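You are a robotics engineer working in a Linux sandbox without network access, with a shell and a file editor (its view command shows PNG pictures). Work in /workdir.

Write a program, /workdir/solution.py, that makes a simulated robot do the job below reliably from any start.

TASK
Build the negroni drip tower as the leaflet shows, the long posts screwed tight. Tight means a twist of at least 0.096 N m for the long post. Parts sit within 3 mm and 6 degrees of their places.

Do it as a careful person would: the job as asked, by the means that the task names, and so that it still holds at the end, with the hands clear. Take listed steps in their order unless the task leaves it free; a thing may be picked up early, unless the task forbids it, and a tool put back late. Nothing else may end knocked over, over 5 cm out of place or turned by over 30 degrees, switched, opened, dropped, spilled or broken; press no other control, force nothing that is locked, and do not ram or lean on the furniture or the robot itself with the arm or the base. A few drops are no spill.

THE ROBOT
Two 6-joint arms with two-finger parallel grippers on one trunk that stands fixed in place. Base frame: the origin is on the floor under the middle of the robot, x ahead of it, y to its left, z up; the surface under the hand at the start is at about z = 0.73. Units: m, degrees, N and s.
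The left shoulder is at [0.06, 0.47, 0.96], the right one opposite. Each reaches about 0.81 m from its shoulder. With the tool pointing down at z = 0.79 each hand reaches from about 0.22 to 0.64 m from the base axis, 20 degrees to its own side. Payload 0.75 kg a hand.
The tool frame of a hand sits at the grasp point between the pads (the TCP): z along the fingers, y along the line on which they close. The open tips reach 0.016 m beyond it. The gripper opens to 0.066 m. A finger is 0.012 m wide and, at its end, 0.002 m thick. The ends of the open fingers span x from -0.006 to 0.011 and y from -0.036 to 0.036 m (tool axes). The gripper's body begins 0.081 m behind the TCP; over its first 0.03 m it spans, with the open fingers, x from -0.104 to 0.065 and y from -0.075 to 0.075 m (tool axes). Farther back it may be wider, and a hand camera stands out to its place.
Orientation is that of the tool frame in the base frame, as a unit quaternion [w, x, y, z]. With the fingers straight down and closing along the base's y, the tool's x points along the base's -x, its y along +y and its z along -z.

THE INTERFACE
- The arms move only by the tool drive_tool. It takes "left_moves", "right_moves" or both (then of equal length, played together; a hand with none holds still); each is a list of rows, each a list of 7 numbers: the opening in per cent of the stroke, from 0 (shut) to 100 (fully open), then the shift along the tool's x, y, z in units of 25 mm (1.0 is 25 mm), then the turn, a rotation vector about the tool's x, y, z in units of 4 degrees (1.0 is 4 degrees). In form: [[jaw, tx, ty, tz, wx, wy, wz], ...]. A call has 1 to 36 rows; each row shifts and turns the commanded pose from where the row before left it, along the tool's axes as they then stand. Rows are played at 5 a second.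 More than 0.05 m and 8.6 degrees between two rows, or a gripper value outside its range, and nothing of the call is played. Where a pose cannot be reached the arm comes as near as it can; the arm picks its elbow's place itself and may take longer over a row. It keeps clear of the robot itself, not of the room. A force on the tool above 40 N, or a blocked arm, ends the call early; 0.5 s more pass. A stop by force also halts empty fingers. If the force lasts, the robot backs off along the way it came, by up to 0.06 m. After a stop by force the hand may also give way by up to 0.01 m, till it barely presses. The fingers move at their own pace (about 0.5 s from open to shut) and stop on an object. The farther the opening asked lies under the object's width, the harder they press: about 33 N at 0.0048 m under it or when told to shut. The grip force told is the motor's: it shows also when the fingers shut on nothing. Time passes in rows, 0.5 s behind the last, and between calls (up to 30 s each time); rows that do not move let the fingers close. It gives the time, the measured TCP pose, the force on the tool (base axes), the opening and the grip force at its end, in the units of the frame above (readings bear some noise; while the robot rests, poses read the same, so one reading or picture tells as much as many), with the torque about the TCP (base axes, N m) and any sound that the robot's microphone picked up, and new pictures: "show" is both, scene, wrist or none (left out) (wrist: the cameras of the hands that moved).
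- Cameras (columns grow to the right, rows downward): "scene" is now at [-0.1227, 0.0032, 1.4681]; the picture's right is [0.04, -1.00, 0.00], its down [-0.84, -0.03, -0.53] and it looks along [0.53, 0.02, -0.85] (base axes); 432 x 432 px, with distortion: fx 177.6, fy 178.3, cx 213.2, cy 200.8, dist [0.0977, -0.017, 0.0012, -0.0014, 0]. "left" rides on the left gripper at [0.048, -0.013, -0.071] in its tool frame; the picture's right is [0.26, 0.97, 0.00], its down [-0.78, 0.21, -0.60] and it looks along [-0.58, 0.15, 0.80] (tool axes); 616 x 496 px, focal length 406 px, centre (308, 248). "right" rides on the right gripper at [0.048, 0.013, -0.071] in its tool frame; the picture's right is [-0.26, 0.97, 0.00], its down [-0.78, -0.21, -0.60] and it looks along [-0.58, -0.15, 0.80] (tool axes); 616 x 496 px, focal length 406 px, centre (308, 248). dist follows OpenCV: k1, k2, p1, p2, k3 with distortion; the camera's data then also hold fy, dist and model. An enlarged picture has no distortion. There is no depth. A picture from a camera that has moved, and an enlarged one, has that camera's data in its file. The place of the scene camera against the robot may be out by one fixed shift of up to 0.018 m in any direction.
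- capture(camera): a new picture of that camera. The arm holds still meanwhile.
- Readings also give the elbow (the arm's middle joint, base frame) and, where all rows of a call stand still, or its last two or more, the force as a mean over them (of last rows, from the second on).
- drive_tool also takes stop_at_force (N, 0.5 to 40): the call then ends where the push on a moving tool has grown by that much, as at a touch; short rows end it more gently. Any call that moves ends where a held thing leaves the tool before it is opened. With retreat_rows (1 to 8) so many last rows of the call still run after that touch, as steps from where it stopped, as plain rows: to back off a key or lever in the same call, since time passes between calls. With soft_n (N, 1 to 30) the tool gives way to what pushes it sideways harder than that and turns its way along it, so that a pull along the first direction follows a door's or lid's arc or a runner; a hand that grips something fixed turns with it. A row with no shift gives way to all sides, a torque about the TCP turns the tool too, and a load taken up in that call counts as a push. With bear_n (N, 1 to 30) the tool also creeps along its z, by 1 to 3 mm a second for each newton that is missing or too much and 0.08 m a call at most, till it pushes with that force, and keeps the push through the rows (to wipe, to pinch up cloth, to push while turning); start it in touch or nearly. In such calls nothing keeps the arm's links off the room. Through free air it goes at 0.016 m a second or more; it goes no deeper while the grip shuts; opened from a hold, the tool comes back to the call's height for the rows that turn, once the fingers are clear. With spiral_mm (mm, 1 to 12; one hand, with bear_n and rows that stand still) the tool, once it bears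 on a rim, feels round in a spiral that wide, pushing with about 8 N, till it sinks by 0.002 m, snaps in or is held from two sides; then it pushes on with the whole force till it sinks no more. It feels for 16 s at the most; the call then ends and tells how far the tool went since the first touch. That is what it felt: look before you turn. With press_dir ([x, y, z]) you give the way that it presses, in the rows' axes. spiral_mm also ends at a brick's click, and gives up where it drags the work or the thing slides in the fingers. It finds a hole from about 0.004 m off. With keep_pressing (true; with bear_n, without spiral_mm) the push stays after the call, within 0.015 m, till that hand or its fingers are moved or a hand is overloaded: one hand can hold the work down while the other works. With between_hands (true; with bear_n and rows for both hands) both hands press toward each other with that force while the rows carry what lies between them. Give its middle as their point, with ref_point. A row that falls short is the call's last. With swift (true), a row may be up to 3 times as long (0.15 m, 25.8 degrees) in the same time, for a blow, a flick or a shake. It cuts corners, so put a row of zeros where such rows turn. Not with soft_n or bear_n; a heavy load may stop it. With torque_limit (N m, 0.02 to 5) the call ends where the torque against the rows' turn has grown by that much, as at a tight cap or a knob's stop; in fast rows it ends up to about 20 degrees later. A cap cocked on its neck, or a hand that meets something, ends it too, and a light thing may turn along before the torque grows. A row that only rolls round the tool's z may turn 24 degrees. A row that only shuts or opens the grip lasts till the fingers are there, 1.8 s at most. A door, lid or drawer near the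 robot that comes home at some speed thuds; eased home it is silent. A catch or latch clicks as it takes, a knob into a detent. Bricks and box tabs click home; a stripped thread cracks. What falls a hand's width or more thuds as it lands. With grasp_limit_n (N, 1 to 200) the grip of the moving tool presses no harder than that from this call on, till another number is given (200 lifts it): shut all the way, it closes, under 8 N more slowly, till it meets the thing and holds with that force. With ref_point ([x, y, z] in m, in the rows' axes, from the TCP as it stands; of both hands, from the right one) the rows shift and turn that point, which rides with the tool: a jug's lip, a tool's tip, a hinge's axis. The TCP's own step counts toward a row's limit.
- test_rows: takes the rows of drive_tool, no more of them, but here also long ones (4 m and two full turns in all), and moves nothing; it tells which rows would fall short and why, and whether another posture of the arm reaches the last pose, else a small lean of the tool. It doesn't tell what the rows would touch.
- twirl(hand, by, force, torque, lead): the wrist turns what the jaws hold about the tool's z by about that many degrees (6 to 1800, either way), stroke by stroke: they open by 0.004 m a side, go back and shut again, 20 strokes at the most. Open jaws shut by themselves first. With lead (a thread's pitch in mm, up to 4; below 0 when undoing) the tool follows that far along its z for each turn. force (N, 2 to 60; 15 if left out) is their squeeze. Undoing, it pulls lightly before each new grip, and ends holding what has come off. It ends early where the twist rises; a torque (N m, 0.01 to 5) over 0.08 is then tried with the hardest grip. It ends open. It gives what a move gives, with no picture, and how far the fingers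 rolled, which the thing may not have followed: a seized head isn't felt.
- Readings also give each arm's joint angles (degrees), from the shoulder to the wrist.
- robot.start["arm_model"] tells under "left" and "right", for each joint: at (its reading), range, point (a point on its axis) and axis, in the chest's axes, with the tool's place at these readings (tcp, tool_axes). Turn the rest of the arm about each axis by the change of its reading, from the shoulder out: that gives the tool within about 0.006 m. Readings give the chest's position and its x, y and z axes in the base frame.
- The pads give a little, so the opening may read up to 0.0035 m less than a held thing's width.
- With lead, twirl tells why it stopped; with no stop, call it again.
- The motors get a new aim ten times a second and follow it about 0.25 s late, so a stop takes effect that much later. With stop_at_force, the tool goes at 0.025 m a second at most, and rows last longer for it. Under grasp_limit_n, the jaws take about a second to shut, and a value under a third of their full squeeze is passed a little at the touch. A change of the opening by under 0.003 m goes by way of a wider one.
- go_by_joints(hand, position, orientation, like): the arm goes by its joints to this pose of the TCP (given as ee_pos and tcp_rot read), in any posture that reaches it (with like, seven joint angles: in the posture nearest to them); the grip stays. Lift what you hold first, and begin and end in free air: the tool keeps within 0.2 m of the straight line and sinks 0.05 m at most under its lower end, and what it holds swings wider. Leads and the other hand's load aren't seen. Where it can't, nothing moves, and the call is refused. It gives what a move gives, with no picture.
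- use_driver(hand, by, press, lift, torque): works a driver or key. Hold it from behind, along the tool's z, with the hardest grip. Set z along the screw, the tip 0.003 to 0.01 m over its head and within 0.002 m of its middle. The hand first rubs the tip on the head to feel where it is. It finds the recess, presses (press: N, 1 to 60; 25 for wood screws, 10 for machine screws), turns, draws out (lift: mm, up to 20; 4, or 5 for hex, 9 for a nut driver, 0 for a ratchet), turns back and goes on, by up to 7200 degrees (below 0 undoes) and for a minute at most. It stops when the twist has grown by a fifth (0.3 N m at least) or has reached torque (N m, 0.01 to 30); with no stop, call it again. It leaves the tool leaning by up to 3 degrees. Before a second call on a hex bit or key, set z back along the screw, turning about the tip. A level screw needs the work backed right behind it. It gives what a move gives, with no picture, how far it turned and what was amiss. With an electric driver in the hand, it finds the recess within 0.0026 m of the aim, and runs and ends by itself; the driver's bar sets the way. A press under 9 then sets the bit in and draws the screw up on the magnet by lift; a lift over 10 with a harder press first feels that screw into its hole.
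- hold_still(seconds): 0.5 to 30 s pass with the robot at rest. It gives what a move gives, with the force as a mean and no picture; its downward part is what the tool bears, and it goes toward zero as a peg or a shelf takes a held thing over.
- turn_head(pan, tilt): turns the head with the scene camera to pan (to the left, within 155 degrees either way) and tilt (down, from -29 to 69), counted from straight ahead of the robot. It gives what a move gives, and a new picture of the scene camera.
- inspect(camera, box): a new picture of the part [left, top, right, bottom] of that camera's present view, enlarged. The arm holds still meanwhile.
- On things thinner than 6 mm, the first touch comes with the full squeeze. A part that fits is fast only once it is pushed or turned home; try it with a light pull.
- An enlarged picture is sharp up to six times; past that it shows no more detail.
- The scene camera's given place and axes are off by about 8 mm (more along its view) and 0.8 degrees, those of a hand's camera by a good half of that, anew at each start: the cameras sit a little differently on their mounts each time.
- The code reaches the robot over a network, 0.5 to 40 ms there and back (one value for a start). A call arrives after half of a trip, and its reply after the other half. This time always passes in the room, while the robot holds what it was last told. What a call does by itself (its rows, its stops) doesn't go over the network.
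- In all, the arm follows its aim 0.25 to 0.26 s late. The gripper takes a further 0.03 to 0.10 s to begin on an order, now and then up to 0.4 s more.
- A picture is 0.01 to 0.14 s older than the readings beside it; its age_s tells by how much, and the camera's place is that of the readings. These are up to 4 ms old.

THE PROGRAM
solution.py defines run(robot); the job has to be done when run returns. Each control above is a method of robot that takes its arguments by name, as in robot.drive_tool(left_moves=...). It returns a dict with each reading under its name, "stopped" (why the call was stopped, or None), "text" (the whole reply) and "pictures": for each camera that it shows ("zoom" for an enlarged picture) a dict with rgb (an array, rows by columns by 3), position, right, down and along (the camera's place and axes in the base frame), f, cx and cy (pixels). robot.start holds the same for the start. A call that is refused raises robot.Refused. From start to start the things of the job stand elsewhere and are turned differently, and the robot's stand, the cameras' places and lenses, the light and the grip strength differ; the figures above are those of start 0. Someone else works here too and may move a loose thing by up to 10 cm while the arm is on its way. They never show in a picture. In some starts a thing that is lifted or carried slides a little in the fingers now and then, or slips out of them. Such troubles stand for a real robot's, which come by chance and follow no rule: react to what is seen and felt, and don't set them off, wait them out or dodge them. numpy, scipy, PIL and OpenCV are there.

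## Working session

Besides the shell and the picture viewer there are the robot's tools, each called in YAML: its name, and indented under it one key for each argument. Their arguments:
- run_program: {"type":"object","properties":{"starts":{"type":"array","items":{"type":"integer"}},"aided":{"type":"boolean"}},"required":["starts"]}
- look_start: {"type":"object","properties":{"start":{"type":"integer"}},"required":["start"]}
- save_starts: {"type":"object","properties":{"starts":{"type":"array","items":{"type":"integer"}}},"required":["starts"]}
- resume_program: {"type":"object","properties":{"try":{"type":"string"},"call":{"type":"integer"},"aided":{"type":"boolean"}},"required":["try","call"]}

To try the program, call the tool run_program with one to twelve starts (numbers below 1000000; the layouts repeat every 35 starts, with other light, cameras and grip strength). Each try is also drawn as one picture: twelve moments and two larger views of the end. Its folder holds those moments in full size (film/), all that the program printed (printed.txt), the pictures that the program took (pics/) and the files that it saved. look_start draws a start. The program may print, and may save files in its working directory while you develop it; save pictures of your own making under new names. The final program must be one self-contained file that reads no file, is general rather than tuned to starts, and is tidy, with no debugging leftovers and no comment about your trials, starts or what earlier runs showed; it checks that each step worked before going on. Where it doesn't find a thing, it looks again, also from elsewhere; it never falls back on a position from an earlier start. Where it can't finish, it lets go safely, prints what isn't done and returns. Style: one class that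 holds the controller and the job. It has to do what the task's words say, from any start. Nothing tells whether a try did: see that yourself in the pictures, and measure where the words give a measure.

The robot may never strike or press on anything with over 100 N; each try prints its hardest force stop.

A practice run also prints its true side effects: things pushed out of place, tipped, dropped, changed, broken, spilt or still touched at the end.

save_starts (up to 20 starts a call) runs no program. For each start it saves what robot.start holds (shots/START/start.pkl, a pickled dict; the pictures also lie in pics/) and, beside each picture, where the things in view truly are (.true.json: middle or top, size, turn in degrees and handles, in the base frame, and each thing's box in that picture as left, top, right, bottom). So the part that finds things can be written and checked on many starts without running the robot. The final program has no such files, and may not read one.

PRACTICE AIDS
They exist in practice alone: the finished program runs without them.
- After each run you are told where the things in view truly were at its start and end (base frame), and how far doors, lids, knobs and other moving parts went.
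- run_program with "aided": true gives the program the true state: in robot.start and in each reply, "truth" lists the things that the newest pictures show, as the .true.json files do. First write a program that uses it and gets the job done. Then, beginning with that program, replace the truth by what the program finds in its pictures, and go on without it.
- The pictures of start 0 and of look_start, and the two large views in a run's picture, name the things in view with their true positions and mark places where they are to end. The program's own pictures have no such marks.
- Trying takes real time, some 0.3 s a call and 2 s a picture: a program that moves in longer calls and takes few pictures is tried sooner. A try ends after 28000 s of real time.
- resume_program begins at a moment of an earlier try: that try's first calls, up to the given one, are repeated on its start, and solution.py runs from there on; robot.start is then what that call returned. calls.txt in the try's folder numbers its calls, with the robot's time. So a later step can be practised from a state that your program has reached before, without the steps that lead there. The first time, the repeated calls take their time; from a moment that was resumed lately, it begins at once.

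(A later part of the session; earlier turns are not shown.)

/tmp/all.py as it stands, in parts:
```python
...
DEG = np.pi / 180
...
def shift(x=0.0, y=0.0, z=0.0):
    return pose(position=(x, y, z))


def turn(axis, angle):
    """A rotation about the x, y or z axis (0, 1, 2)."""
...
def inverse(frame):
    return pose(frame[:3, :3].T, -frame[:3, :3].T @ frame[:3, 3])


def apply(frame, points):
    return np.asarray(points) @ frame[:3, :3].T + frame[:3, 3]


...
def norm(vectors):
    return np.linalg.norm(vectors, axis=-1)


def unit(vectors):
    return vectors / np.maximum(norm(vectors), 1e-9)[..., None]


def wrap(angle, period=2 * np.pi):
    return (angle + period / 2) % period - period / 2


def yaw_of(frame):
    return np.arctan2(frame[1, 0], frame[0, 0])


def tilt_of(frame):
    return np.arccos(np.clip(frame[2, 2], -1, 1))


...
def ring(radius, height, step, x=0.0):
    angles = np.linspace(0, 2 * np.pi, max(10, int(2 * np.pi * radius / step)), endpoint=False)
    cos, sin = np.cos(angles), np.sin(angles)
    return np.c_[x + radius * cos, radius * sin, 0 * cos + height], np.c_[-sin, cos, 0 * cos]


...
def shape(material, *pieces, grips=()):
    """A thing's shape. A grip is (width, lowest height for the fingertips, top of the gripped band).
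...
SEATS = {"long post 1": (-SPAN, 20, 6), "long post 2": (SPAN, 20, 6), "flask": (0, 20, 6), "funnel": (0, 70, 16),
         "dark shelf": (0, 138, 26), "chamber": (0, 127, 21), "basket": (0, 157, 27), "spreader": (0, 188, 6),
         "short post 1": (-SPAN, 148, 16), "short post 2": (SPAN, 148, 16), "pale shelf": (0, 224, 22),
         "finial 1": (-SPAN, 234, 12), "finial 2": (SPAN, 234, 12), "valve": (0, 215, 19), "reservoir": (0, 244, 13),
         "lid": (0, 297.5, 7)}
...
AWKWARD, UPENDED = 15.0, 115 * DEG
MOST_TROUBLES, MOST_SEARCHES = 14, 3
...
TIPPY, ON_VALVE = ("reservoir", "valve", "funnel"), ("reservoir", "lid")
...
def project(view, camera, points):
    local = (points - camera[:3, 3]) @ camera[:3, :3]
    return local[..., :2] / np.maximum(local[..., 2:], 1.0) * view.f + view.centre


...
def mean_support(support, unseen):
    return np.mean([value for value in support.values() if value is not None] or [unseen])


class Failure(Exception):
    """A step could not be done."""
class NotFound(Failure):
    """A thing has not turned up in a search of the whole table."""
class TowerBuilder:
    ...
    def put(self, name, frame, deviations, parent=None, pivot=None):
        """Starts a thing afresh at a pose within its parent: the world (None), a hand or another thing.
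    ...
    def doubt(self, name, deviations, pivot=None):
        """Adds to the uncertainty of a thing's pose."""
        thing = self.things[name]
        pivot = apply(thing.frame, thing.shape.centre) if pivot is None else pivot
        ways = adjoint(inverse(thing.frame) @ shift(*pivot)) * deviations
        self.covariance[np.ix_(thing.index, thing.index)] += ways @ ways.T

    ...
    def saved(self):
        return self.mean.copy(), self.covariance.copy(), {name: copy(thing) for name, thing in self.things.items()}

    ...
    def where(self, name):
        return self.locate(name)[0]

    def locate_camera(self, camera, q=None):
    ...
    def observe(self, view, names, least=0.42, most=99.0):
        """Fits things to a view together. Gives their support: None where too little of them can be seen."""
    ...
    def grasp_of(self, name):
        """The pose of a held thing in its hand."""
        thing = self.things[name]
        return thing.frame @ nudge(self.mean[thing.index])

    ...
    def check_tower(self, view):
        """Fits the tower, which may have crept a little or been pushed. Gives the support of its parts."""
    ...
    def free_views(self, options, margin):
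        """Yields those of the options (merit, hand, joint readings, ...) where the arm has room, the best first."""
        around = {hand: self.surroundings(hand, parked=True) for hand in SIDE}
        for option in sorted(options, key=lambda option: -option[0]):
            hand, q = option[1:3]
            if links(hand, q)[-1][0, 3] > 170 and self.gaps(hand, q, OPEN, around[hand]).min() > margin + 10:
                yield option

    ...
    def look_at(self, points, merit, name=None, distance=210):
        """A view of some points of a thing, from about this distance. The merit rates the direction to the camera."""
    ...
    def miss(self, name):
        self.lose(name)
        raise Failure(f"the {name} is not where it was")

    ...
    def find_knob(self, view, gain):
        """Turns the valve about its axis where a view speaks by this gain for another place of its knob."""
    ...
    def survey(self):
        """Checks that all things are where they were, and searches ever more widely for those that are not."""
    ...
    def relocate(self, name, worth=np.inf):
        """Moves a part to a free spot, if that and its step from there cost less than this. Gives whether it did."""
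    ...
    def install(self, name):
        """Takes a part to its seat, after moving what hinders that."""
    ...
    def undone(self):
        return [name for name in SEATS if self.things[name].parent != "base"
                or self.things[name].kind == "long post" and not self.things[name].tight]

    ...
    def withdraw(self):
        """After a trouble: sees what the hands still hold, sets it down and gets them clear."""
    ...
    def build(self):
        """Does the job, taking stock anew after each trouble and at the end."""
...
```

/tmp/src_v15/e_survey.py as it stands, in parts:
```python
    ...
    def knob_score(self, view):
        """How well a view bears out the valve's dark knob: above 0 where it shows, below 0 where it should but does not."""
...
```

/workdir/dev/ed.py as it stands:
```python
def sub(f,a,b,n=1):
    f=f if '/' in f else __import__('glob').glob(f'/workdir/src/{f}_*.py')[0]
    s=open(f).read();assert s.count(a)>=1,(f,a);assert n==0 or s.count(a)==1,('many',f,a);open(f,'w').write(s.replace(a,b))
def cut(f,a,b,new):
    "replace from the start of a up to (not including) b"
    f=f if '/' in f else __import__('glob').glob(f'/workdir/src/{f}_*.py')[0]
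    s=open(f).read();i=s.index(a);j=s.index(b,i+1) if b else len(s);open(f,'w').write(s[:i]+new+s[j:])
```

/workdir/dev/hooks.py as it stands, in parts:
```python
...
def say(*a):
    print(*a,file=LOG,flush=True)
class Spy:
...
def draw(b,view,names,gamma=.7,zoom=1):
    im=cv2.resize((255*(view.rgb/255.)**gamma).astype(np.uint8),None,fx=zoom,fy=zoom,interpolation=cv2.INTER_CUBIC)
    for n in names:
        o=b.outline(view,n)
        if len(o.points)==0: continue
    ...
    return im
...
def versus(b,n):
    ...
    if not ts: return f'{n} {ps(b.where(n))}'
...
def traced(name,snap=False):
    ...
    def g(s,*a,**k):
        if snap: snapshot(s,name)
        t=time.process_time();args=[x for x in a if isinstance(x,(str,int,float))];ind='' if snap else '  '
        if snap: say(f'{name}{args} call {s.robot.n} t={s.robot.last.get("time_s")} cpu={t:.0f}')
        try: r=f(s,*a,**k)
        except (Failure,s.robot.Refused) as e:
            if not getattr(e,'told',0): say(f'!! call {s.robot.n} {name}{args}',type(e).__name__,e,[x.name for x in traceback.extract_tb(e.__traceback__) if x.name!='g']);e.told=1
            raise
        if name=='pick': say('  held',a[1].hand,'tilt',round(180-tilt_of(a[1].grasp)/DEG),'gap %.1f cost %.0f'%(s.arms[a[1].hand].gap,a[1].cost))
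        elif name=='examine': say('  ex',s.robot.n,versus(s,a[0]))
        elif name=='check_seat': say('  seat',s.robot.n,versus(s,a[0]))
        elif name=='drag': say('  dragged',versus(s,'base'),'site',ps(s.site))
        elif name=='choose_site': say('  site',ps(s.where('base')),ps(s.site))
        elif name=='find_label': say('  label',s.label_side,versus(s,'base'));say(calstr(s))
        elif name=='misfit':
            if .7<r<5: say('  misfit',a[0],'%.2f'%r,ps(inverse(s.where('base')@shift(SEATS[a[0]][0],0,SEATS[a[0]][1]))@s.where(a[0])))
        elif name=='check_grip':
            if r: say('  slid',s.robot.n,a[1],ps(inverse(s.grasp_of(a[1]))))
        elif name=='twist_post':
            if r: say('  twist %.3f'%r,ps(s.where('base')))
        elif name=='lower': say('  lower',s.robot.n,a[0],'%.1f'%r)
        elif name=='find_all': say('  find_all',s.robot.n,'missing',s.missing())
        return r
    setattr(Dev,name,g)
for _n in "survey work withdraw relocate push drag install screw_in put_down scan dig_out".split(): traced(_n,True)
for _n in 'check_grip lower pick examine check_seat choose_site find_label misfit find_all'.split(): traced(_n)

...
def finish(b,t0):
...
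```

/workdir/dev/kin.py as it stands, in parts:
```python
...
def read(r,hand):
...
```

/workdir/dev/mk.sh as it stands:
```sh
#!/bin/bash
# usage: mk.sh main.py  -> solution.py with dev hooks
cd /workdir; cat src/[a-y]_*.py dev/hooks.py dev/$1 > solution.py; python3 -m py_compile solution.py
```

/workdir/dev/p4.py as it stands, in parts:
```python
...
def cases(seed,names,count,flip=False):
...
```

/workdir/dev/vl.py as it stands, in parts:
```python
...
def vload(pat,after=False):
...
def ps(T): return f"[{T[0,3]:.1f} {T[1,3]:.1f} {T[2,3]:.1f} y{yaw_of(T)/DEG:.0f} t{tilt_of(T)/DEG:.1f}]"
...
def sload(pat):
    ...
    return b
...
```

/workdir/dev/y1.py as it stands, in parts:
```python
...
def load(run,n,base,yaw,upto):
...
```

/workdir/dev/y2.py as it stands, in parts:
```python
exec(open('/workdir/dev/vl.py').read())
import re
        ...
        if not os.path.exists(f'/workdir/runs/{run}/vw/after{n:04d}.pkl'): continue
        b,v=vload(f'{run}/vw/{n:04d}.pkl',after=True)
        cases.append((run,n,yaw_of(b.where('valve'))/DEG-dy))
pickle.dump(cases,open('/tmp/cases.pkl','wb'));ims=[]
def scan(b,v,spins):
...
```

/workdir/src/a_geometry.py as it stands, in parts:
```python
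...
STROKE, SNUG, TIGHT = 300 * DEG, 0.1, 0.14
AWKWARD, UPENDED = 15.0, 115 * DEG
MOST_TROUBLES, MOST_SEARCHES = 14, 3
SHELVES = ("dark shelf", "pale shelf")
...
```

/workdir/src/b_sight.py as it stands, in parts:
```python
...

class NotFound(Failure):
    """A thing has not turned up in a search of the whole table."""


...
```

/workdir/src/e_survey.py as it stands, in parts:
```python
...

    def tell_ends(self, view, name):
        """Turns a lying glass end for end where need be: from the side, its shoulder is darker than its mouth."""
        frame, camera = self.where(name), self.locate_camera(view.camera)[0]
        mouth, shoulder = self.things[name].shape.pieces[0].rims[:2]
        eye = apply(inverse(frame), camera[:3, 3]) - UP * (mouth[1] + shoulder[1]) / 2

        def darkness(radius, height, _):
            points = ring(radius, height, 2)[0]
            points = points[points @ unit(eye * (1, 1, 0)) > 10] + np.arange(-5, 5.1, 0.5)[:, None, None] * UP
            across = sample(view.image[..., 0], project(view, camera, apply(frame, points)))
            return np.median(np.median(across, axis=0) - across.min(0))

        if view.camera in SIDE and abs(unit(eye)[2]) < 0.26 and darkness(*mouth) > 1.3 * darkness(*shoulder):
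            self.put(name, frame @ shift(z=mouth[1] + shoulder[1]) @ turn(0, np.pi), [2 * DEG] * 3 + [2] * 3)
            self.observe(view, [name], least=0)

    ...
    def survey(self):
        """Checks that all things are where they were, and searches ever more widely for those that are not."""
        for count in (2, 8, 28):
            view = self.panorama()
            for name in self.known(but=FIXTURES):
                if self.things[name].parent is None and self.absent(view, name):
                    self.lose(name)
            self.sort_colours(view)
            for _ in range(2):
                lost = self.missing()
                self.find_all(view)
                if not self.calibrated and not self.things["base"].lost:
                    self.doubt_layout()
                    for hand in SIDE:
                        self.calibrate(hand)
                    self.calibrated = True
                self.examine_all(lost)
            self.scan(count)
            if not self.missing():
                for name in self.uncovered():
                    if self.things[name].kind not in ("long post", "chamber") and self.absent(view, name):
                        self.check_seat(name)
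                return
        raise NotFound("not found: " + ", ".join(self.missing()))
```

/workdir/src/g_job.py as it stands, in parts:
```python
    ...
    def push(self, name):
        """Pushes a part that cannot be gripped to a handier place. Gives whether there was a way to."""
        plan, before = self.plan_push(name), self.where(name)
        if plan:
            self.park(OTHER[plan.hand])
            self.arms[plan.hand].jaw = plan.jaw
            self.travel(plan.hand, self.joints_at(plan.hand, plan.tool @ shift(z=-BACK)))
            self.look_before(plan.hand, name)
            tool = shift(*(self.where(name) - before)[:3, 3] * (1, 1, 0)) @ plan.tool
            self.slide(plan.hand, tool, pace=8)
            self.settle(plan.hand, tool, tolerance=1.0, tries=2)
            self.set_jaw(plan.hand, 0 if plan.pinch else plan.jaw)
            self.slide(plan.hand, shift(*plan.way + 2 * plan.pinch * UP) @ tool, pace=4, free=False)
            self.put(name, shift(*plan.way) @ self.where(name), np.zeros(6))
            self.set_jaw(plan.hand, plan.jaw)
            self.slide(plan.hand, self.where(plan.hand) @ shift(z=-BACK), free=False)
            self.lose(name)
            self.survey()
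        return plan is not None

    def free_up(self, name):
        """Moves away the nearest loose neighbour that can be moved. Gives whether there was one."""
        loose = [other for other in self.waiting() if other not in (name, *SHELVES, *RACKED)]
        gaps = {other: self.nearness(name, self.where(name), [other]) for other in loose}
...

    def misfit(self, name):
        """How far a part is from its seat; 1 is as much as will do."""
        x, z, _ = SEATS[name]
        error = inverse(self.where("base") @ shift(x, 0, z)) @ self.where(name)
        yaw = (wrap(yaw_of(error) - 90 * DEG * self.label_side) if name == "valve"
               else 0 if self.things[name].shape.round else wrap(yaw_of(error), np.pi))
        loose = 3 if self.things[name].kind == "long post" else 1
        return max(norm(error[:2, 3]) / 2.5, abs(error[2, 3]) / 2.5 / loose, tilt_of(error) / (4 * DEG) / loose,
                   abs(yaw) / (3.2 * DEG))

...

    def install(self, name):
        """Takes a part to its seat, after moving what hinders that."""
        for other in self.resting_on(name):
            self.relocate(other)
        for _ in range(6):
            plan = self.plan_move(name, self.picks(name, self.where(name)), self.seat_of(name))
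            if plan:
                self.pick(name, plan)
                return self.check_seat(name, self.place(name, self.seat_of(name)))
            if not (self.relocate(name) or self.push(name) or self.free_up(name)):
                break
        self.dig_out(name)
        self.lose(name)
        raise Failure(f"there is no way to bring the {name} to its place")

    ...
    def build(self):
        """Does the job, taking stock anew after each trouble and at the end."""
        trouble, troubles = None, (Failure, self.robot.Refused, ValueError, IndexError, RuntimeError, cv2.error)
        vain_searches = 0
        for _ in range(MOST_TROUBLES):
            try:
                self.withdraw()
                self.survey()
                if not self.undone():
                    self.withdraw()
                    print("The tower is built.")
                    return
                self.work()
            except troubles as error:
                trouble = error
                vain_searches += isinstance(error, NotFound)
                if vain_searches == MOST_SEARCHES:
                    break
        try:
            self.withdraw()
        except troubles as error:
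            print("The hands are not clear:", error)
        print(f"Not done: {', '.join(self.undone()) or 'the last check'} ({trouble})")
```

View /tmp/b.png

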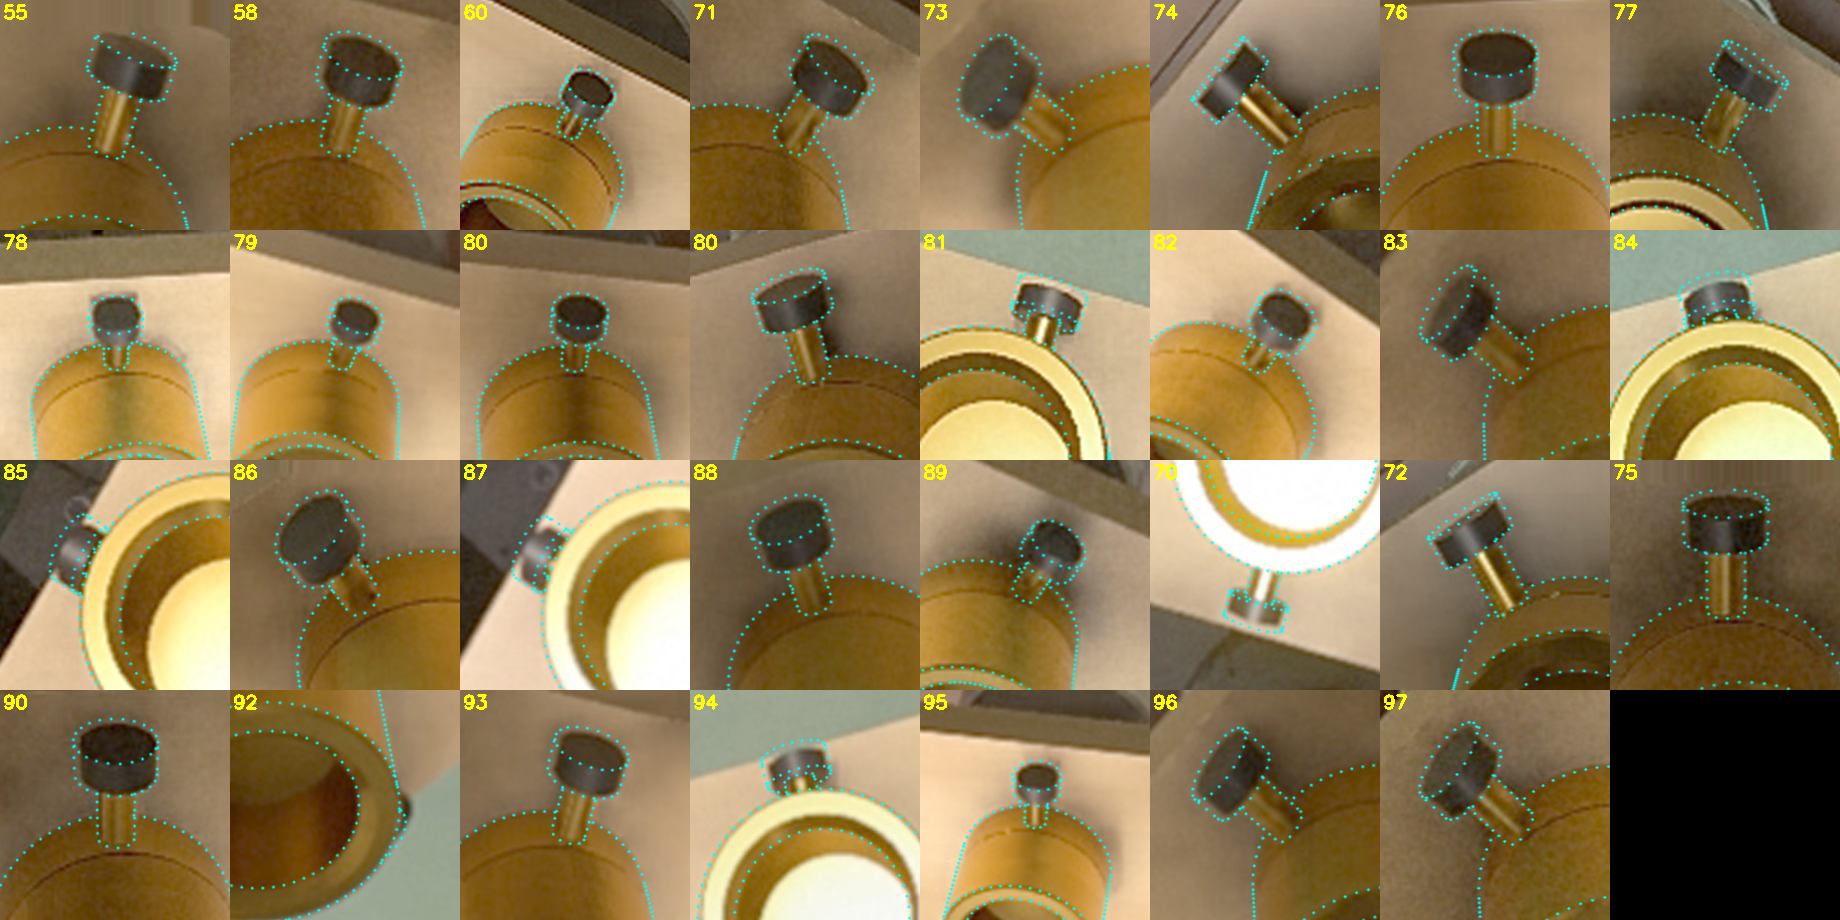

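```bash
cd /workdir && for d in runs/04[1-7]*; do [ -f $d/log.txt ] && grep -q "seat .* valve" $d/log.txt && echo "$(basename $d) $(grep '^OFF' $d/log.txt | grep -o 'valve[^y]*y[-0-9]*' | sed 's/.* y/y/') res:$(grep -c 'lower .* reservoir' $d/log.txt) lid:$(grep -c 'lower .* lid' $d/log.txt) $(grep 'misfit valve' $d/log.txt | tr -d '\n')"; done; cat > dev/y3.py <<'EOF'
exec(open('/workdir/dev/y1.py').read().split("if __name__")[0])
for n in (608,636,638):
    best=None
    for seed in range(4):
        b,v=load('048_start33',n,(289,47),-86,'valve');b.random=np.random.default_rng(seed)
        b.arms[v.camera].gap=44 if n==608 else 54 if n<640 else 66
        for k in range(2): s=b.observe(v,['pale shelf','valve','finial 1','finial 2'],least=0)
        if best is None or mean_support(s,0)>best[0]: best=mean_support(s,0),b
    b=best[1];i=b.things['valve'].index[2];m=b.mean[i];S=[]
    for s in range(-14,15): b.mean[i]=m+s*DEG;S.append(b.knob_score(v))
    print(n,np.arange(-14,15)[np.argmax(S)],np.round(S).astype(int))
EOF
OMP_NUM_THREADS=1 python3 dev/y3.py; grep -n "find_knob\|knob_score" src/*.py; sed -n '/def accept/,/def evidence/p' src/e_survey.py
```

```text
041_start55 y-89 res:1 lid:1 
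041_start58 y89 res:2 lid:1 
041_start60 y88 res:1 lid:1 
042_start71 y-90 res:2 lid:1 
042_start73 y-90 res:2 lid:1 
042_start74 y-90 res:1 lid:1 
042_start76 y88 res:1 lid:2 
042_start77 y89 res:1 lid:2 
042_start78 y-88 res:1 lid:1   misfit valve 1.04 [0.4 0.1 -0.5 y-94 t0.9]
042_start79 y-90 res:1 lid:1 
046_start80 y-90 res:1 lid:1   misfit valve 1.30 [0.6 0.1 -0.4 y95 t0.6]  misfit valve 1.58 [0.7 0.1 0.1 y96 t0.8]
046_start81 y-89 res:1 lid:1 
046_start82 y-90 res:1 lid:1   misfit valve 1.35 [-0.1 -0.5 -3.4 y90 t0.5]
046_start83 y-89 res:1 lid:1 
046_start84 y-90 res:3 lid:2 
046_start85 y-90 res:1 lid:1 
046_start86 y-88 res:1 lid:1 
046_start87 y-89 res:1 lid:1 
046_start88 y-89 res:1 lid:1 
046_start89 y86 res:2 lid:1   misfit valve 0.82 [-0.8 -0.1 -0.4 y-93 t1.4]
047_start70 y88 res:2 lid:1   misfit valve 0.84 [-0.3 -0.0 -2.1 y89 t0.2]  misfit valve 0.84 [-0.3 -0.0 -2.1 y89 t0.2]
047_start72 y-90 res:2 lid:1 
047_start75 y-90 res:1 lid:1 
047_start90 y89 res:1 lid:1 
047_start92 y-89 res:1 lid:1 
047_start93 y-90 res:2 lid:1 
047_start94 y-89 res:1 lid:2   misfit valve 0.74 [0.2 0.5 -1.9 y91 t0.4]  misfit valve 0.74 [0.2 0.5 -1.9 y91 t0.4]
047_start95 y89 res:1 lid:2   misfit valve 0.73 [0.0 0.4 -0.0 y-92 t0.4]
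047_start96 y-88 res:1 lid:1 
047_start97 y-88 res:1 lid:1 
608 -5 [ 7 10 11  8  5  9  9 13 14 15 10  5  6  6  9 10  9  6  1  1  2  1  0 -2 -3 -1 -1  0 -1]
636 -11 [2 1 3 5 4 3 1 1 1 0 0 0 0 0 0 0 0 0 0 0 0 0 0 0 0 0 0 0 0]
638 -11 [7 4 6 9 9 8 4 3 4 7 7 7 5 4 0 1 3 6 7 3 2 2 0 1 2 2 3 0 0]
src/e_survey.py:195:            self.find_knob(view, gain=2)
src/e_survey.py:224:    def knob_score(self, view):
src/e_survey.py:236:    def find_knob(self, view, gain):
src/e_survey.py:245:            scores.append(self.knob_score(view) - 3 * raised + 0.2 * knob_way @ self.locate_camera(view.camera)[0][:3, 2])
src/e_survey.py:383:            if thing.lost or agreed and (name != "valve" or abs(yaw_of(change)) < 12 * DEG and self.knob_score(view) > 2.5):
src/g_job.py:187:                self.find_knob(view, gain=4)
src/g_job.py:188:            if (name != "valve" or self.knob_score(view) > 2.5) and (attempt or seen and self.misfit(name) < 1):
    def accept(self, view, name, frame):
        """Takes a thing as found. Where it touches another, it may lean on it or stand on it."""
        form, hints = self.things[name].shape, self.things[name].hints
        if not form.round and hints and frame[:3, 0] @ hints[0][:3, 0] < 0:
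            frame = frame @ turn(2, np.pi)
        propped = (form.round or name in SHELVES and hints) and self.nearness(name, frame, self.known()) < 3
        lying = 10 * DEG < tilt_of(frame) < 170 * DEG
        lean = (5 if propped or lying else 0.2) * DEG
        spin = 8 * DEG if lying or not form.round or name == "valve" else 0
        self.put(name, frame, [lean, lean, spin, 30, 30, 9 if propped else 2 if lying else 0.2])
        self.observe(view, [name], least=0, most=2.5 + form.radius / 40)
        if name in ("chamber", "reservoir") and lying:
            self.tell_ends(view, name)
        if form.round and not form.glass and name != "valve" and view.camera in SIDE:
            self.try_reversed(view, name, [lean, lean, 0, 5, 5, 2])
        if name == "valve" and view.camera in SIDE:
            self.find_knob(view, gain=2)
        self.explain(view, name)

    def evidence(self, view, outline, chosen=slice(None)):
```

```bash
cd /workdir && cat > /tmp/e.py <<'EOF'
exec(open('/workdir/dev/ed.py').read())
sub('e','''    def tell_ends(self, view, name):''','''    def aim_knob(self, view):
        """Turns the valve finely to where a view shows its knob. Gives whether that is clear, as it is not from the side."""
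        spin, scores = self.things["valve"].index[2], []
        spins = self.mean[spin] + np.arange(-24, 25) * 0.5 * DEG
        for self.mean[spin] in spins:
            scores.append(self.knob_score(view))
        scores = np.convolve(scores, unit(np.bartlett(9) ** 0.5) ** 2, "same")
        self.mean[spin] = spins[scores.argmax() if scores.max() > 3 else len(spins) // 2]
        eye = apply(inverse(self.where("valve")), self.locate_camera(view.camera)[0][:3, 3])
        return scores.max() > 3 and abs(unit(eye)[1]) < 0.5

    def tell_ends(self, view, name):''')
cut('g','    def misfit(self, name):','    def install(self, name):','''    def knob_error(self):
        """The angle between the valve's knob and the way that the label faces."""
        return abs(wrap(yaw_of(inverse(self.where("base")) @ self.where("valve")) - 90 * DEG * self.label_side))

    def misfit(self, name):
        """How far a part is from its seat; 1 is as much as will do."""
        x, z, _ = SEATS[name]
        error = inverse(self.where("base") @ shift(x, 0, z)) @ self.where(name)
        yaw = self.knob_error() if name == "valve" else 0 if self.things[name].shape.round else wrap(yaw_of(error), np.pi)
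        loose = 3 if self.things[name].kind == "long post" else 1
        return max(norm(error[:2, 3]) / 2.5, abs(error[2, 3]) / 2.5 / loose, tilt_of(error) / (4 * DEG) / loose,
                   abs(yaw) / (3.2 * DEG))

    def sight_knob(self):
        """Measures, from its front, where the knob of the seated valve points."""
        for _ in range(4):
            frame = self.where("valve")
            view = self.look_at(apply(frame, ring(5, 28, 3, x=22)[0]),
                                lambda way: 0.7 * way @ frame[:3, 0] - abs(way[2] - 0.7), "valve")
            self.check_tower(view)
            self.find_knob(view, gain=4)
            if self.aim_knob(view):
                return

    def check_seat(self, name, view=None):
        """Makes sure that a part sits in its seat, with a new look where the given view leaves a doubt."""
        thing, (x, z, _) = self.things[name], SEATS[name]
        spin = 1.5 * DEG if name == "valve" else 0

        def seat():
            yaw = yaw_of(inverse(self.where("base")) @ self.where(name))
            return shift(x, 0, z) @ turn(2, yaw if thing.shape.round else yaw - wrap(yaw, np.pi))

        for view in (view, None):
            self.put(name, seat(), [1.5 * DEG, 1.5 * DEG, spin, 0.8, 0.8, 2.0], "base")
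            view = view or self.look_at(apply(self.where(name), thing.shape.inside[:12]), lambda way: -abs(way[2] - 0.75), name)
            seen = (self.check_tower(view)[name] or 0.0) >= thing.shape.least_support
            if seen and self.misfit(name) < 1:
                break
        if not seen:
            self.miss(name)
        if name == "valve":
            self.sight_knob()
        if self.misfit(name) >= 1 and thing.reseated < 3:
            thing.reseated += 1
            self.put(name, self.where(name), [1 * DEG, 1 * DEG, spin, 1, 1, 1])
        else:
            if self.misfit(name) >= 1.2:
                print(f"The {name} may not sit quite right.")
            self.put(name, seat(), [0.3 * DEG, 0.3 * DEG, spin, 0.4, 0.4, 0.2], "base")

    def check_knob(self):
        """Takes the parts on the valve off again if two looks show that it has turned under them."""
        for _ in range(2):
            self.sight_knob()
            if self.knob_error() < 5 * DEG:
                return
        if self.things["lid"].reseated >= 3:
            return print("The valve's knob does not quite face the label.")
        for name in reversed(ON_VALVE):
            self.things[name].reseated += 1
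            self.put(name, self.where(name), [0.3 * DEG, 0.3 * DEG, 0, 0.5, 0.5, 0.3])
            if not self.relocate(name):
                raise Failure(f"the {name} cannot be taken off the valve")
        self.check_seat("valve")

''')
sub('g','''                self.survey()
                if not self.undone():
                    self.withdraw()
''','''                self.survey()
                if not self.undone():
                    self.check_knob()
                if not self.undone():
                    self.withdraw()
''')
EOF
python3 /tmp/e.py; python3 dev/lint.py; cat > dev/y4.py <<'EOF'
exec(open('/workdir/dev/vl.py').read())
for run,n,true in pickle.load(open('/tmp/cases.pkl','rb')):
    out=[]
    for err in (0,-7,7):
        b,v=vload(f'{run}/vw/{n:04d}.pkl')
        y=yaw_of(inverse(b.where('base'))@b.where('valve'))+wrap(true-yaw_of(b.where('valve'))/DEG,180)*DEG
        b.put('valve',shift(0,0,215)@turn(2,y+err*DEG),[1.5*DEG,1.5*DEG,1.5*DEG,.8,.8,2],'base')
        b.check_tower(v);b.find_knob(v,gain=4);ok=b.aim_knob(v);out.append('%5.1f %s'%(wrap(yaw_of(b.where('valve'))/DEG-true,180),'+' if ok else '-'))
    print(run[-2:],*out,end=' | ')
EOF
OMP_NUM_THREADS=1 python3 dev/y4.py
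```

```text
undefined set()
no attr set() unused methods set()
unused top set() lines 2494 long 0
55   0.3 +  -0.4 +  -0.2 + | 58   0.6 +   0.2 +   0.9 + | 60   0.9 +   0.8 +   0.8 + | 71   0.8 +   1.5 +   1.9 + | 73  -1.0 +  -1.5 +  -1.4 + | 74  -0.8 +  -0.6 +  -1.1 + | 76   0.6 +  -0.1 +  -0.1 + | 77   0.3 +   0.6 +   0.7 + | 78   1.1 +   1.5 +   6.8 - | 79   0.4 +  -0.3 +   0.8 + | 80  -0.1 +   0.2 +   0.1 + | 80  -0.3 +  -0.5 +  -0.6 + | 81  -1.0 +  -1.0 +  -1.7 + | 82   0.9 +   1.1 +   0.3 + | 83  -2.4 +  -2.1 +  -1.0 + | 84  -0.2 +  -1.0 +  -1.0 + | 85  -1.3 +  -1.0 +  -0.6 + | 86  -0.8 +  -1.6 +  -0.9 + | 87  -0.3 +  -1.6 +  -0.8 + | 88  -0.9 +  -0.6 +  -0.4 + | 89   0.3 +   0.3 +   0.1 + | 70  -0.0 +   0.3 +   0.5 + | 72  -0.9 +  -0.4 +  -0.4 + | 75  -0.3 +   0.4 +   0.0 + | 90   0.0 +   0.2 +  -0.1 + | 92  -1.8 +  -2.0 +  -1.6 + | 93   1.3 +   1.4 +   1.4 + | 94   0.4 +  -0.1 +   0.5 + | 95  -0.1 +   0.1 +   1.0 + | 96  -1.8 +  -3.3 +  -3.5 + | 97  -1.0 +  -0.3 +  -1.2 + | 
```

```bash
cd /workdir && cat > /tmp/e.py <<'EOF'
exec(open('/workdir/dev/ed.py').read())
sub('e','''        for self.mean[spin] in spins:
            scores.append(self.knob_score(view))
        scores = np.convolve(scores, unit(np.bartlett(9) ** 0.5) ** 2, "same")
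''','''        for angle in spins:
            self.mean[spin] = angle
            scores.append(self.knob_score(view))
        scores = np.convolve(scores, np.bartlett(9) / 4, "same")
''')
EOF
python3 /tmp/e.py; cat > dev/y5.py <<'EOF'
exec(open('/workdir/dev/vl.py').read())
ims=[]
for run,n,true in pickle.load(open('/tmp/cases.pkl','rb')):
  if run[-2:] in('78','96','83','71'):
    for err in (-7,7):
        b,v=vload(f'{run}/vw/{n:04d}.pkl')
        y=yaw_of(inverse(b.where('base'))@b.where('valve'))+wrap(true-yaw_of(b.where('valve'))/DEG,180)*DEG
        b.put('valve',shift(0,0,215)@turn(2,y+err*DEG),[1.5*DEG,1.5*DEG,1.5*DEG,.8,.8,2],'base')
        s=b.check_tower(v);b.find_knob(v,gain=4);ok=b.aim_knob(v);print(run[-2:],'%5.1f %s'%(wrap(yaw_of(b.where('valve'))/DEG-true,180),'+' if ok else '-'),ps(inverse(b.where('base'))@b.where('valve')),'%.2f'%s['valve'],'%.1f'%b.knob_score(v))
        im=draw(b,v,['valve','pale shelf'],.55,3);u=project(v,b.locate_camera(v.camera)[0],apply(b.where('valve'),(6,0,28)))*3
        im=cv2.getRectSubPix(im,(450,450),tuple(map(float,u)));cv2.putText(im,f'{run[-2:]} {err}',(3,18),0,.6,(255,255,0),2);ims.append(im)
cv2.imwrite('/tmp/b.png',np.vstack([np.hstack(ims[i:i+4]) for i in range(0,len(ims),4)])[...,::-1])
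EOF
OMP_NUM_THREADS=1 python3 dev/y5.py
```

```text
71   1.5 + [0.6 -0.5 215.2 y91 t0.8] 0.63 15.4
71   1.9 + [0.6 0.2 215.7 y91 t1.2] 0.66 14.2
78   1.5 + [-1.1 0.2 215.0 y-87 t0.7] 0.75 9.0
78   6.8 - [-0.7 -0.5 215.2 y-82 t1.9] 0.79 -3.6
83  -2.1 + [0.2 -0.1 215.0 y-90 t0.9] 0.63 8.8
83  -1.0 + [0.4 0.2 214.5 y-89 t1.0] 0.63 12.0
96  -3.3 + [0.2 0.6 214.0 y89 t2.1] 0.75 8.9
96  -3.5 + [0.1 0.4 213.3 y89 t2.4] 0.72 9.5
```

View /tmp/b.png

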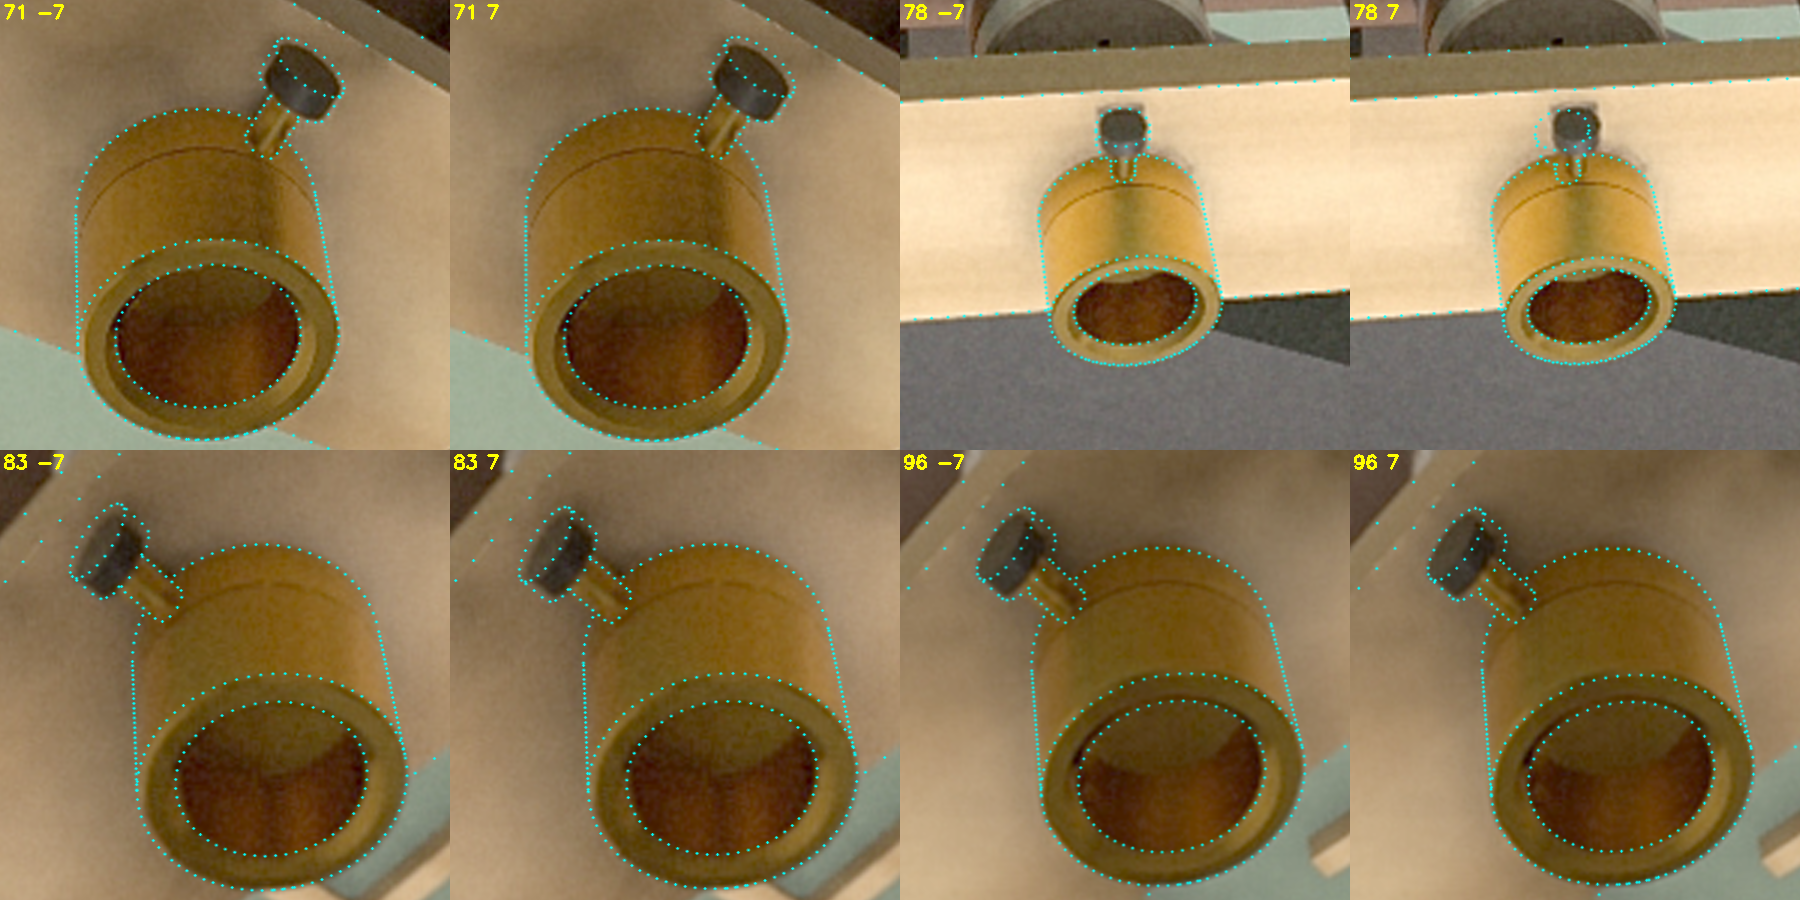

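```bash
cd /workdir && cat > /tmp/e.py <<'EOF'
exec(open('/workdir/dev/ed.py').read())
cut('g','    def knob_error(self):','    def install(self, name):','''    def misfit(self, name):
        """How far a part is from its seat; 1 is as much as will do."""
        x, z, _ = SEATS[name]
        error = inverse(self.where("base") @ shift(x, 0, z)) @ self.where(name)
        yaw = 0 if self.things[name].shape.round else wrap(yaw_of(error), np.pi)
        loose = 3 if self.things[name].kind == "long post" else 1
        return max(norm(error[:2, 3]) / 2.5, abs(error[2, 3]) / 2.5 / loose, tilt_of(error) / (4 * DEG) / loose,
                   abs(yaw) / ASKEW)

    def put_home(self, name, deviations):
        """Takes a part to sit in its seat; a round one stays turned as it is."""
        (x, z, _), yaw = SEATS[name], yaw_of(inverse(self.where("base")) @ self.where(name))
        yaw -= 0 if self.things[name].shape.round else wrap(yaw, np.pi)
        self.put(name, shift(x, 0, z) @ turn(2, yaw), deviations, "base")

    def sight_knob(self):
        """Looks at the seated valve from its front. Gives the angle between its knob and the way that the label faces."""
        for _ in range(4):
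            self.put_home("valve", [0.2 * DEG, 0.2 * DEG, 1.5 * DEG, 0.6, 0.6, 0.2])
            frame = self.where("valve")
            view = self.look_at(apply(frame, ring(5, 28, 3, x=22)[0]),
                                lambda way: 0.7 * way @ frame[:3, 0] - abs(way[2] - 0.7), "valve")
            self.check_tower(view)
            if self.aim_knob(view):
                break
            self.find_knob(view, gain=4)
        return abs(wrap(yaw_of(self.grasp_of("valve")) - 90 * DEG * self.label_side))

    def check_seat(self, name, view=None):
        """Makes sure that a part sits in its seat, with a new look where the given view leaves a doubt."""
        thing, spin = self.things[name], 1.5 * DEG * (name == "valve")
        for view in (view, None):
            self.put_home(name, [1.5 * DEG, 1.5 * DEG, spin, 0.8, 0.8, 2.0])
            view = view or self.look_at(apply(self.where(name), thing.shape.inside[:12]), lambda way: -abs(way[2] - 0.75), name)
            seen = (self.check_tower(view)[name] or 0.0) >= thing.shape.least_support
            if seen and self.misfit(name) < 1:
                break
        if not seen:
            self.miss(name)
        misfit = self.misfit(name)
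        if name == "valve" and (misfit < 1 or thing.reseated >= 3):
            misfit = max(misfit, self.sight_knob() / ASKEW)
        if misfit >= 1 and thing.reseated < (3 if misfit < 1.8 else 5):
            thing.reseated += 1
            self.put(name, self.where(name), [1 * DEG, 1 * DEG, spin, 1, 1, 1])
        else:
            if misfit >= 1.2:
                print(f"The {name} may not sit quite right.")
            self.put_home(name, [0.3 * DEG, 0.3 * DEG, spin, 0.4, 0.4, 0.2])

    def check_knob(self):
        """Takes the parts on the valve off again if two looks show that it has turned under them."""
        if any(self.sight_knob() < 1.6 * ASKEW for _ in range(2)):
            return
        if self.things["lid"].reseated >= 3:
            raise Hopeless("the valve's knob does not face the label")
        for name in reversed(ON_VALVE):
            self.things[name].reseated += 1
            self.put(name, self.where(name), [0.3 * DEG, 0.3 * DEG, 0, 0.5, 0.5, 0.3])
            if not self.relocate(name):
                raise Failure(f"the {name} cannot be taken off the valve")
        self.check_seat("valve")

''')
sub('b','''class NotFound(Failure):
    """A thing has not turned up in a search of the whole table."""''','''class Hopeless(Failure):
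    """A step could not be done, and trying it again is unlikely to help."""''')
sub('e','raise NotFound(','raise Hopeless(')
sub('g','vain_searches = 0','hopeless = 0')
sub('g','vain_searches += isinstance(error, NotFound)','hopeless += isinstance(error, Hopeless)')
sub('g','vain_searches == MOST_SEARCHES','hopeless == MOST_HOPELESS')
sub('a','MOST_SEARCHES','MOST_HOPELESS')
sub('a','AWKWARD, UPENDED = 15.0, 115 * DEG','AWKWARD, UPENDED, ASKEW = 15.0, 115 * DEG, 3.2 * DEG')
EOF
python3 /tmp/e.py; python3 dev/lint.py; cat > dev/y4.py <<'EOF'
exec(open('/workdir/dev/vl.py').read())
for run,n,true in pickle.load(open('/tmp/cases.pkl','rb')):
    out=[]
    for err in (0,-7,7,25):
        b,v=vload(f'{run}/vw/{n:04d}.pkl')
        y=yaw_of(inverse(b.where('base'))@b.where('valve'))+wrap(true-yaw_of(b.where('valve'))/DEG,180)*DEG
        b.put('valve',shift(0,0,215)@turn(2,y+err*DEG),np.zeros(6),'base');st=b.saved();N=[0]
        def look(*a,**k):
            N[0]+=1;return v
        b.look_at=look;b.sight_knob();out.append('%5.1f/%d'%(wrap(yaw_of(b.where('valve'))/DEG-true,180),N[0]))
    print(run[-2:],*out,end=' | ')
EOF
OMP_NUM_THREADS=1 python3 dev/y4.py
```

```text
undefined set()
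no attr set() unused methods set()
unused top set() lines 2492 long 0
55   0.2/1   0.3/1   0.4/1  -0.0/2 | 58   0.6/1   0.8/1   0.4/1  13.5/1 | 60   1.0/1   0.6/1   0.8/1   0.9/2 | 71   1.1/1   0.7/1   1.1/1   1.0/2 | 73  -1.3/1  -1.5/1  -0.8/1  -1.1/2 | 74  -1.7/1  -1.4/1  -1.6/1  -1.8/2 | 76   0.2/1   0.0/1   0.0/1   0.5/2 | 77   0.7/1   0.7/1   0.3/1   0.3/2 | 78   0.7/1   0.9/1   0.6/1   0.6/2 | 79   0.3/1   0.2/1   0.5/1   0.4/2 | 80  -0.2/1  -0.3/1  -0.5/1  -0.5/2 | 80  -0.5/1  -0.5/1  -0.5/1  -0.8/2 | 81  -1.2/1  -1.2/1  -1.4/1  -1.4/2 | 82   0.4/1   0.4/1   0.9/1  -0.1/2 | 83  -1.9/1  -2.1/1  -1.7/1  -2.1/2 | 84  -1.0/1  -0.6/1  -0.8/1  -0.7/4 | 85  -0.2/1  -0.7/1  -0.1/1  -0.4/2 | 86  -1.1/1  -0.9/1  -0.8/1  -0.8/2 | 87  -1.7/1  -1.3/1  -1.3/1  -1.2/2 | 88  -0.6/1  -0.5/1  -0.4/1  -0.9/2 | 89   0.3/1   0.3/1   0.5/1   0.2/2 | 70  -0.2/1  -0.2/1   0.1/1  -0.3/2 | 72  -0.9/1  -0.8/1  -0.7/1  -1.0/2 | 75   0.3/1   0.4/1   0.7/1  14.3/1 | 90  -0.1/1  -0.0/1   0.1/1   0.0/2 | 92  -1.0/4  -8.8/4  -4.4/4  -4.3/4 | 93   1.5/1   1.5/1   1.2/1   1.6/2 | 94  -0.5/1  -0.5/1  -0.5/1  -0.2/2 | 95   0.6/1   0.6/1   0.8/1   0.9/2 | 96  -2.2/1  -2.5/1  -2.7/1  -2.2/2 | 97  -0.8/1  -1.0/1  -0.9/1  14.5/1 | 
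```

```bash
cd /workdir && cat > /tmp/e.py <<'EOF'
exec(open('/workdir/dev/ed.py').read())
sub('g','''            if self.aim_knob(view):
                break
            self.find_knob(view, gain=4)
''','''            self.find_knob(view, gain=4)
            if self.aim_knob(view) and abs(yaw_of(inverse(frame) @ self.where("valve"))) < 5 * DEG:
                break
''')
sub('/workdir/dev/hooks.py',"        elif name=='drag':","        elif name=='sight_knob': say('  knob',s.robot.n,'%.1f'%(r/DEG),'rel %.1f'%(yaw_of(s.grasp_of('valve'))/DEG),versus(s,'valve'),'true rel',[t['yaw']-B['yaw'] for t in s.robot.truth for B in s.robot.truth if t['kind']=='valve' and B['kind']=='base'])\n        elif name=='drag':")
sub('/workdir/dev/hooks.py',"'check_grip lower pick","'sight_knob check_grip lower pick")
sub('/workdir/dev/hooks.py','scan dig_out"','scan dig_out check_knob"')
EOF
python3 /tmp/e.py; python3 dev/lint.py; OMP_NUM_THREADS=1 python3 dev/y4.py; cat > dev/y6.py <<'EOF'
exec(open('/workdir/dev/vl.py').read())
for f in sorted(glob.glob('/workdir/runs/04[67]*/st/*_end.pkl'))[:21]:
    b=sload(f.split('runs/')[1])
    if b.undone(): continue
    frame=b.where('valve')
    def visit(options,margin):
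        for _,hand,q in b.free_views(options,margin):
            C=b.locate_camera(hand,q)[0];e=apply(inverse(frame),C[:3,3])-(22,0,28)
            print(f.split('/')[3],'knob dir %.0f'%(yaw_of(frame)/DEG),'x %.0f'%frame[0,3],hand,'az %.0f el %.0f d %.0f'%(np.arctan2(e[1],e[0])/DEG,np.arcsin(unit(e)[2])/DEG,norm(e)),'|y| %.2f'%abs(unit(e)[1]));raise Failure
    b.visit=visit
    try: b.sight_knob()
    except Failure: pass
EOF
OMP_NUM_THREADS=1 python3 dev/y6.py
```

```text
undefined set()
no attr set() unused methods set()
unused top set() lines 2492 long 0
55   0.2/1   0.4/2  -0.1/2  -0.1/2 | 58   0.6/1   0.5/2   0.6/2   0.1/2 | 60   1.0/1   0.8/2   0.7/2   0.7/2 | 71   1.1/1   0.8/2   0.9/2   1.0/2 | 73  -1.3/1  -1.4/2  -1.3/2  -1.2/2 | 74  -1.7/1  -1.8/2  -1.7/2  -1.7/2 | 76   0.2/1   0.4/2   0.4/2   0.1/2 | 77   0.7/1   0.3/2   0.3/2   0.3/2 | 78   0.7/1   0.6/2   0.9/2   0.6/2 | 79   0.3/1   0.4/2   0.0/2   0.4/2 | 80  -0.2/1  -0.4/2  -0.5/2  -0.5/2 | 80  -0.5/1  -0.5/2  -0.7/2  -0.8/2 | 81  -1.2/1  -1.1/2  -1.3/2  -1.0/2 | 82   0.4/1  -0.3/2   0.7/2   0.4/2 | 83  -1.9/1  -2.1/1  -2.0/2  -2.1/2 | 84  -1.0/1  -0.8/2  -0.8/2  -0.8/2 | 85  -0.2/1  -0.1/2  -0.3/2  -0.2/2 | 86  -1.1/1  -1.1/2  -1.1/2  -0.7/2 | 87  -1.7/1  -1.5/2  -1.2/2  -1.6/2 | 88  -0.6/1  -0.5/2  -0.7/2  -0.4/2 | 89   0.3/1   0.0/2   0.1/2   0.5/2 | 70  -0.2/1  -0.2/2  -0.2/2  -0.3/2 | 72  -0.9/1  -0.6/2  -0.6/2  -0.6/2 | 75   0.3/1   1.0/2   0.4/2   0.8/2 | 90  -0.1/1   0.3/2   0.2/2   0.0/2 | 92  -1.0/4  -8.8/4  -1.1/4  -1.1/4 | 93   1.5/1   1.4/2   1.4/2   1.6/2 | 94  -0.5/1  -0.2/2  -0.5/2  -0.2/2 | 95   0.6/1   0.6/2   0.5/2   0.9/2 | 96  -2.2/1  -2.5/1  -2.2/2  -2.1/2 | 97  -0.8/1  -1.0/2  -0.7/2  -0.8/2 | 046_start80 knob dir -177 x 368 right az -0 el 44 d 227 |y| 0.00
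046_start81 knob dir -34 x 343 right az -14 el 42 d 188 |y| 0.18
046_start82 knob dir 96 x 338 left az -1 el 43 d 181 |y| 0.01
046_start83 knob dir -83 x 349 right az -9 el 42 d 191 |y| 0.11
046_start84 knob dir 88 x 336 left az -10 el 43 d 183 |y| 0.12
046_start85 knob dir 176 x 303 right az 3 el 43 d 186 |y| 0.03
046_start86 knob dir -113 x 359 right az 4 el 41 d 216 |y| 0.05
046_start87 knob dir 179 x 307 left az -3 el 44 d 189 |y| 0.04
046_start88 knob dir -88 x 343 right az -2 el 43 d 232 |y| 0.03
046_start89 knob dir 58 x 349 left az -0 el 44 d 235 |y| 0.00
047_start70 knob dir -176 x 290 left az 5 el 43 d 212 |y| 0.07
047_start72 knob dir -172 x 303 left az -9 el 45 d 178 |y| 0.11
047_start75 knob dir -179 x 298 right az -4 el 43 d 218 |y| 0.05
047_start90 knob dir -178 x 308 left az -2 el 42 d 244 |y| 0.02
047_start92 knob dir 81 x 341 left az -2 el 42 d 199 |y| 0.02
047_start93 knob dir -180 x 300 right az 4 el 44 d 243 |y| 0.05
047_start94 knob dir 95 x 348 left az -14 el 44 d 195 |y| 0.18
047_start95 knob dir 89 x 355 left az 4 el 41 d 216 |y| 0.06
047_start96 knob dir -93 x 348 right az -9 el 44 d 190 |y| 0.12
047_start97 knob dir -67 x 353 right az -10 el 44 d 230 |y| 0.12
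```

```bash
cd /workdir && cat > dev/j4.py <<'EOF'
class Dev2(Dev):
    cheat=True
    def seat_of(s,name):
        g=super().seat_of(name)
        if name=='valve' and Dev2.cheat: g.frames=[f@turn(2,8*DEG) for f in g.frames]
        return g
    def sight_knob(s):
        r=super().sight_knob()
        if s.things['lid'].parent=='base': Dev2.cheat=False
        if Dev2.cheat: s.put('valve',shift(0,0,215)@turn(2,90*DEG*s.label_side),np.zeros(6),'base');return 0.
        return r
def run(robot):
    b=Dev2(Spy(robot));t0=time.time()
    try: b.build()
    except Exception: say(traceback.format_exc());print(traceback.format_exc()[-400:])
    finish(b,t0)
EOF
dev/mk.sh j4.py
```

```text
(no output)
```

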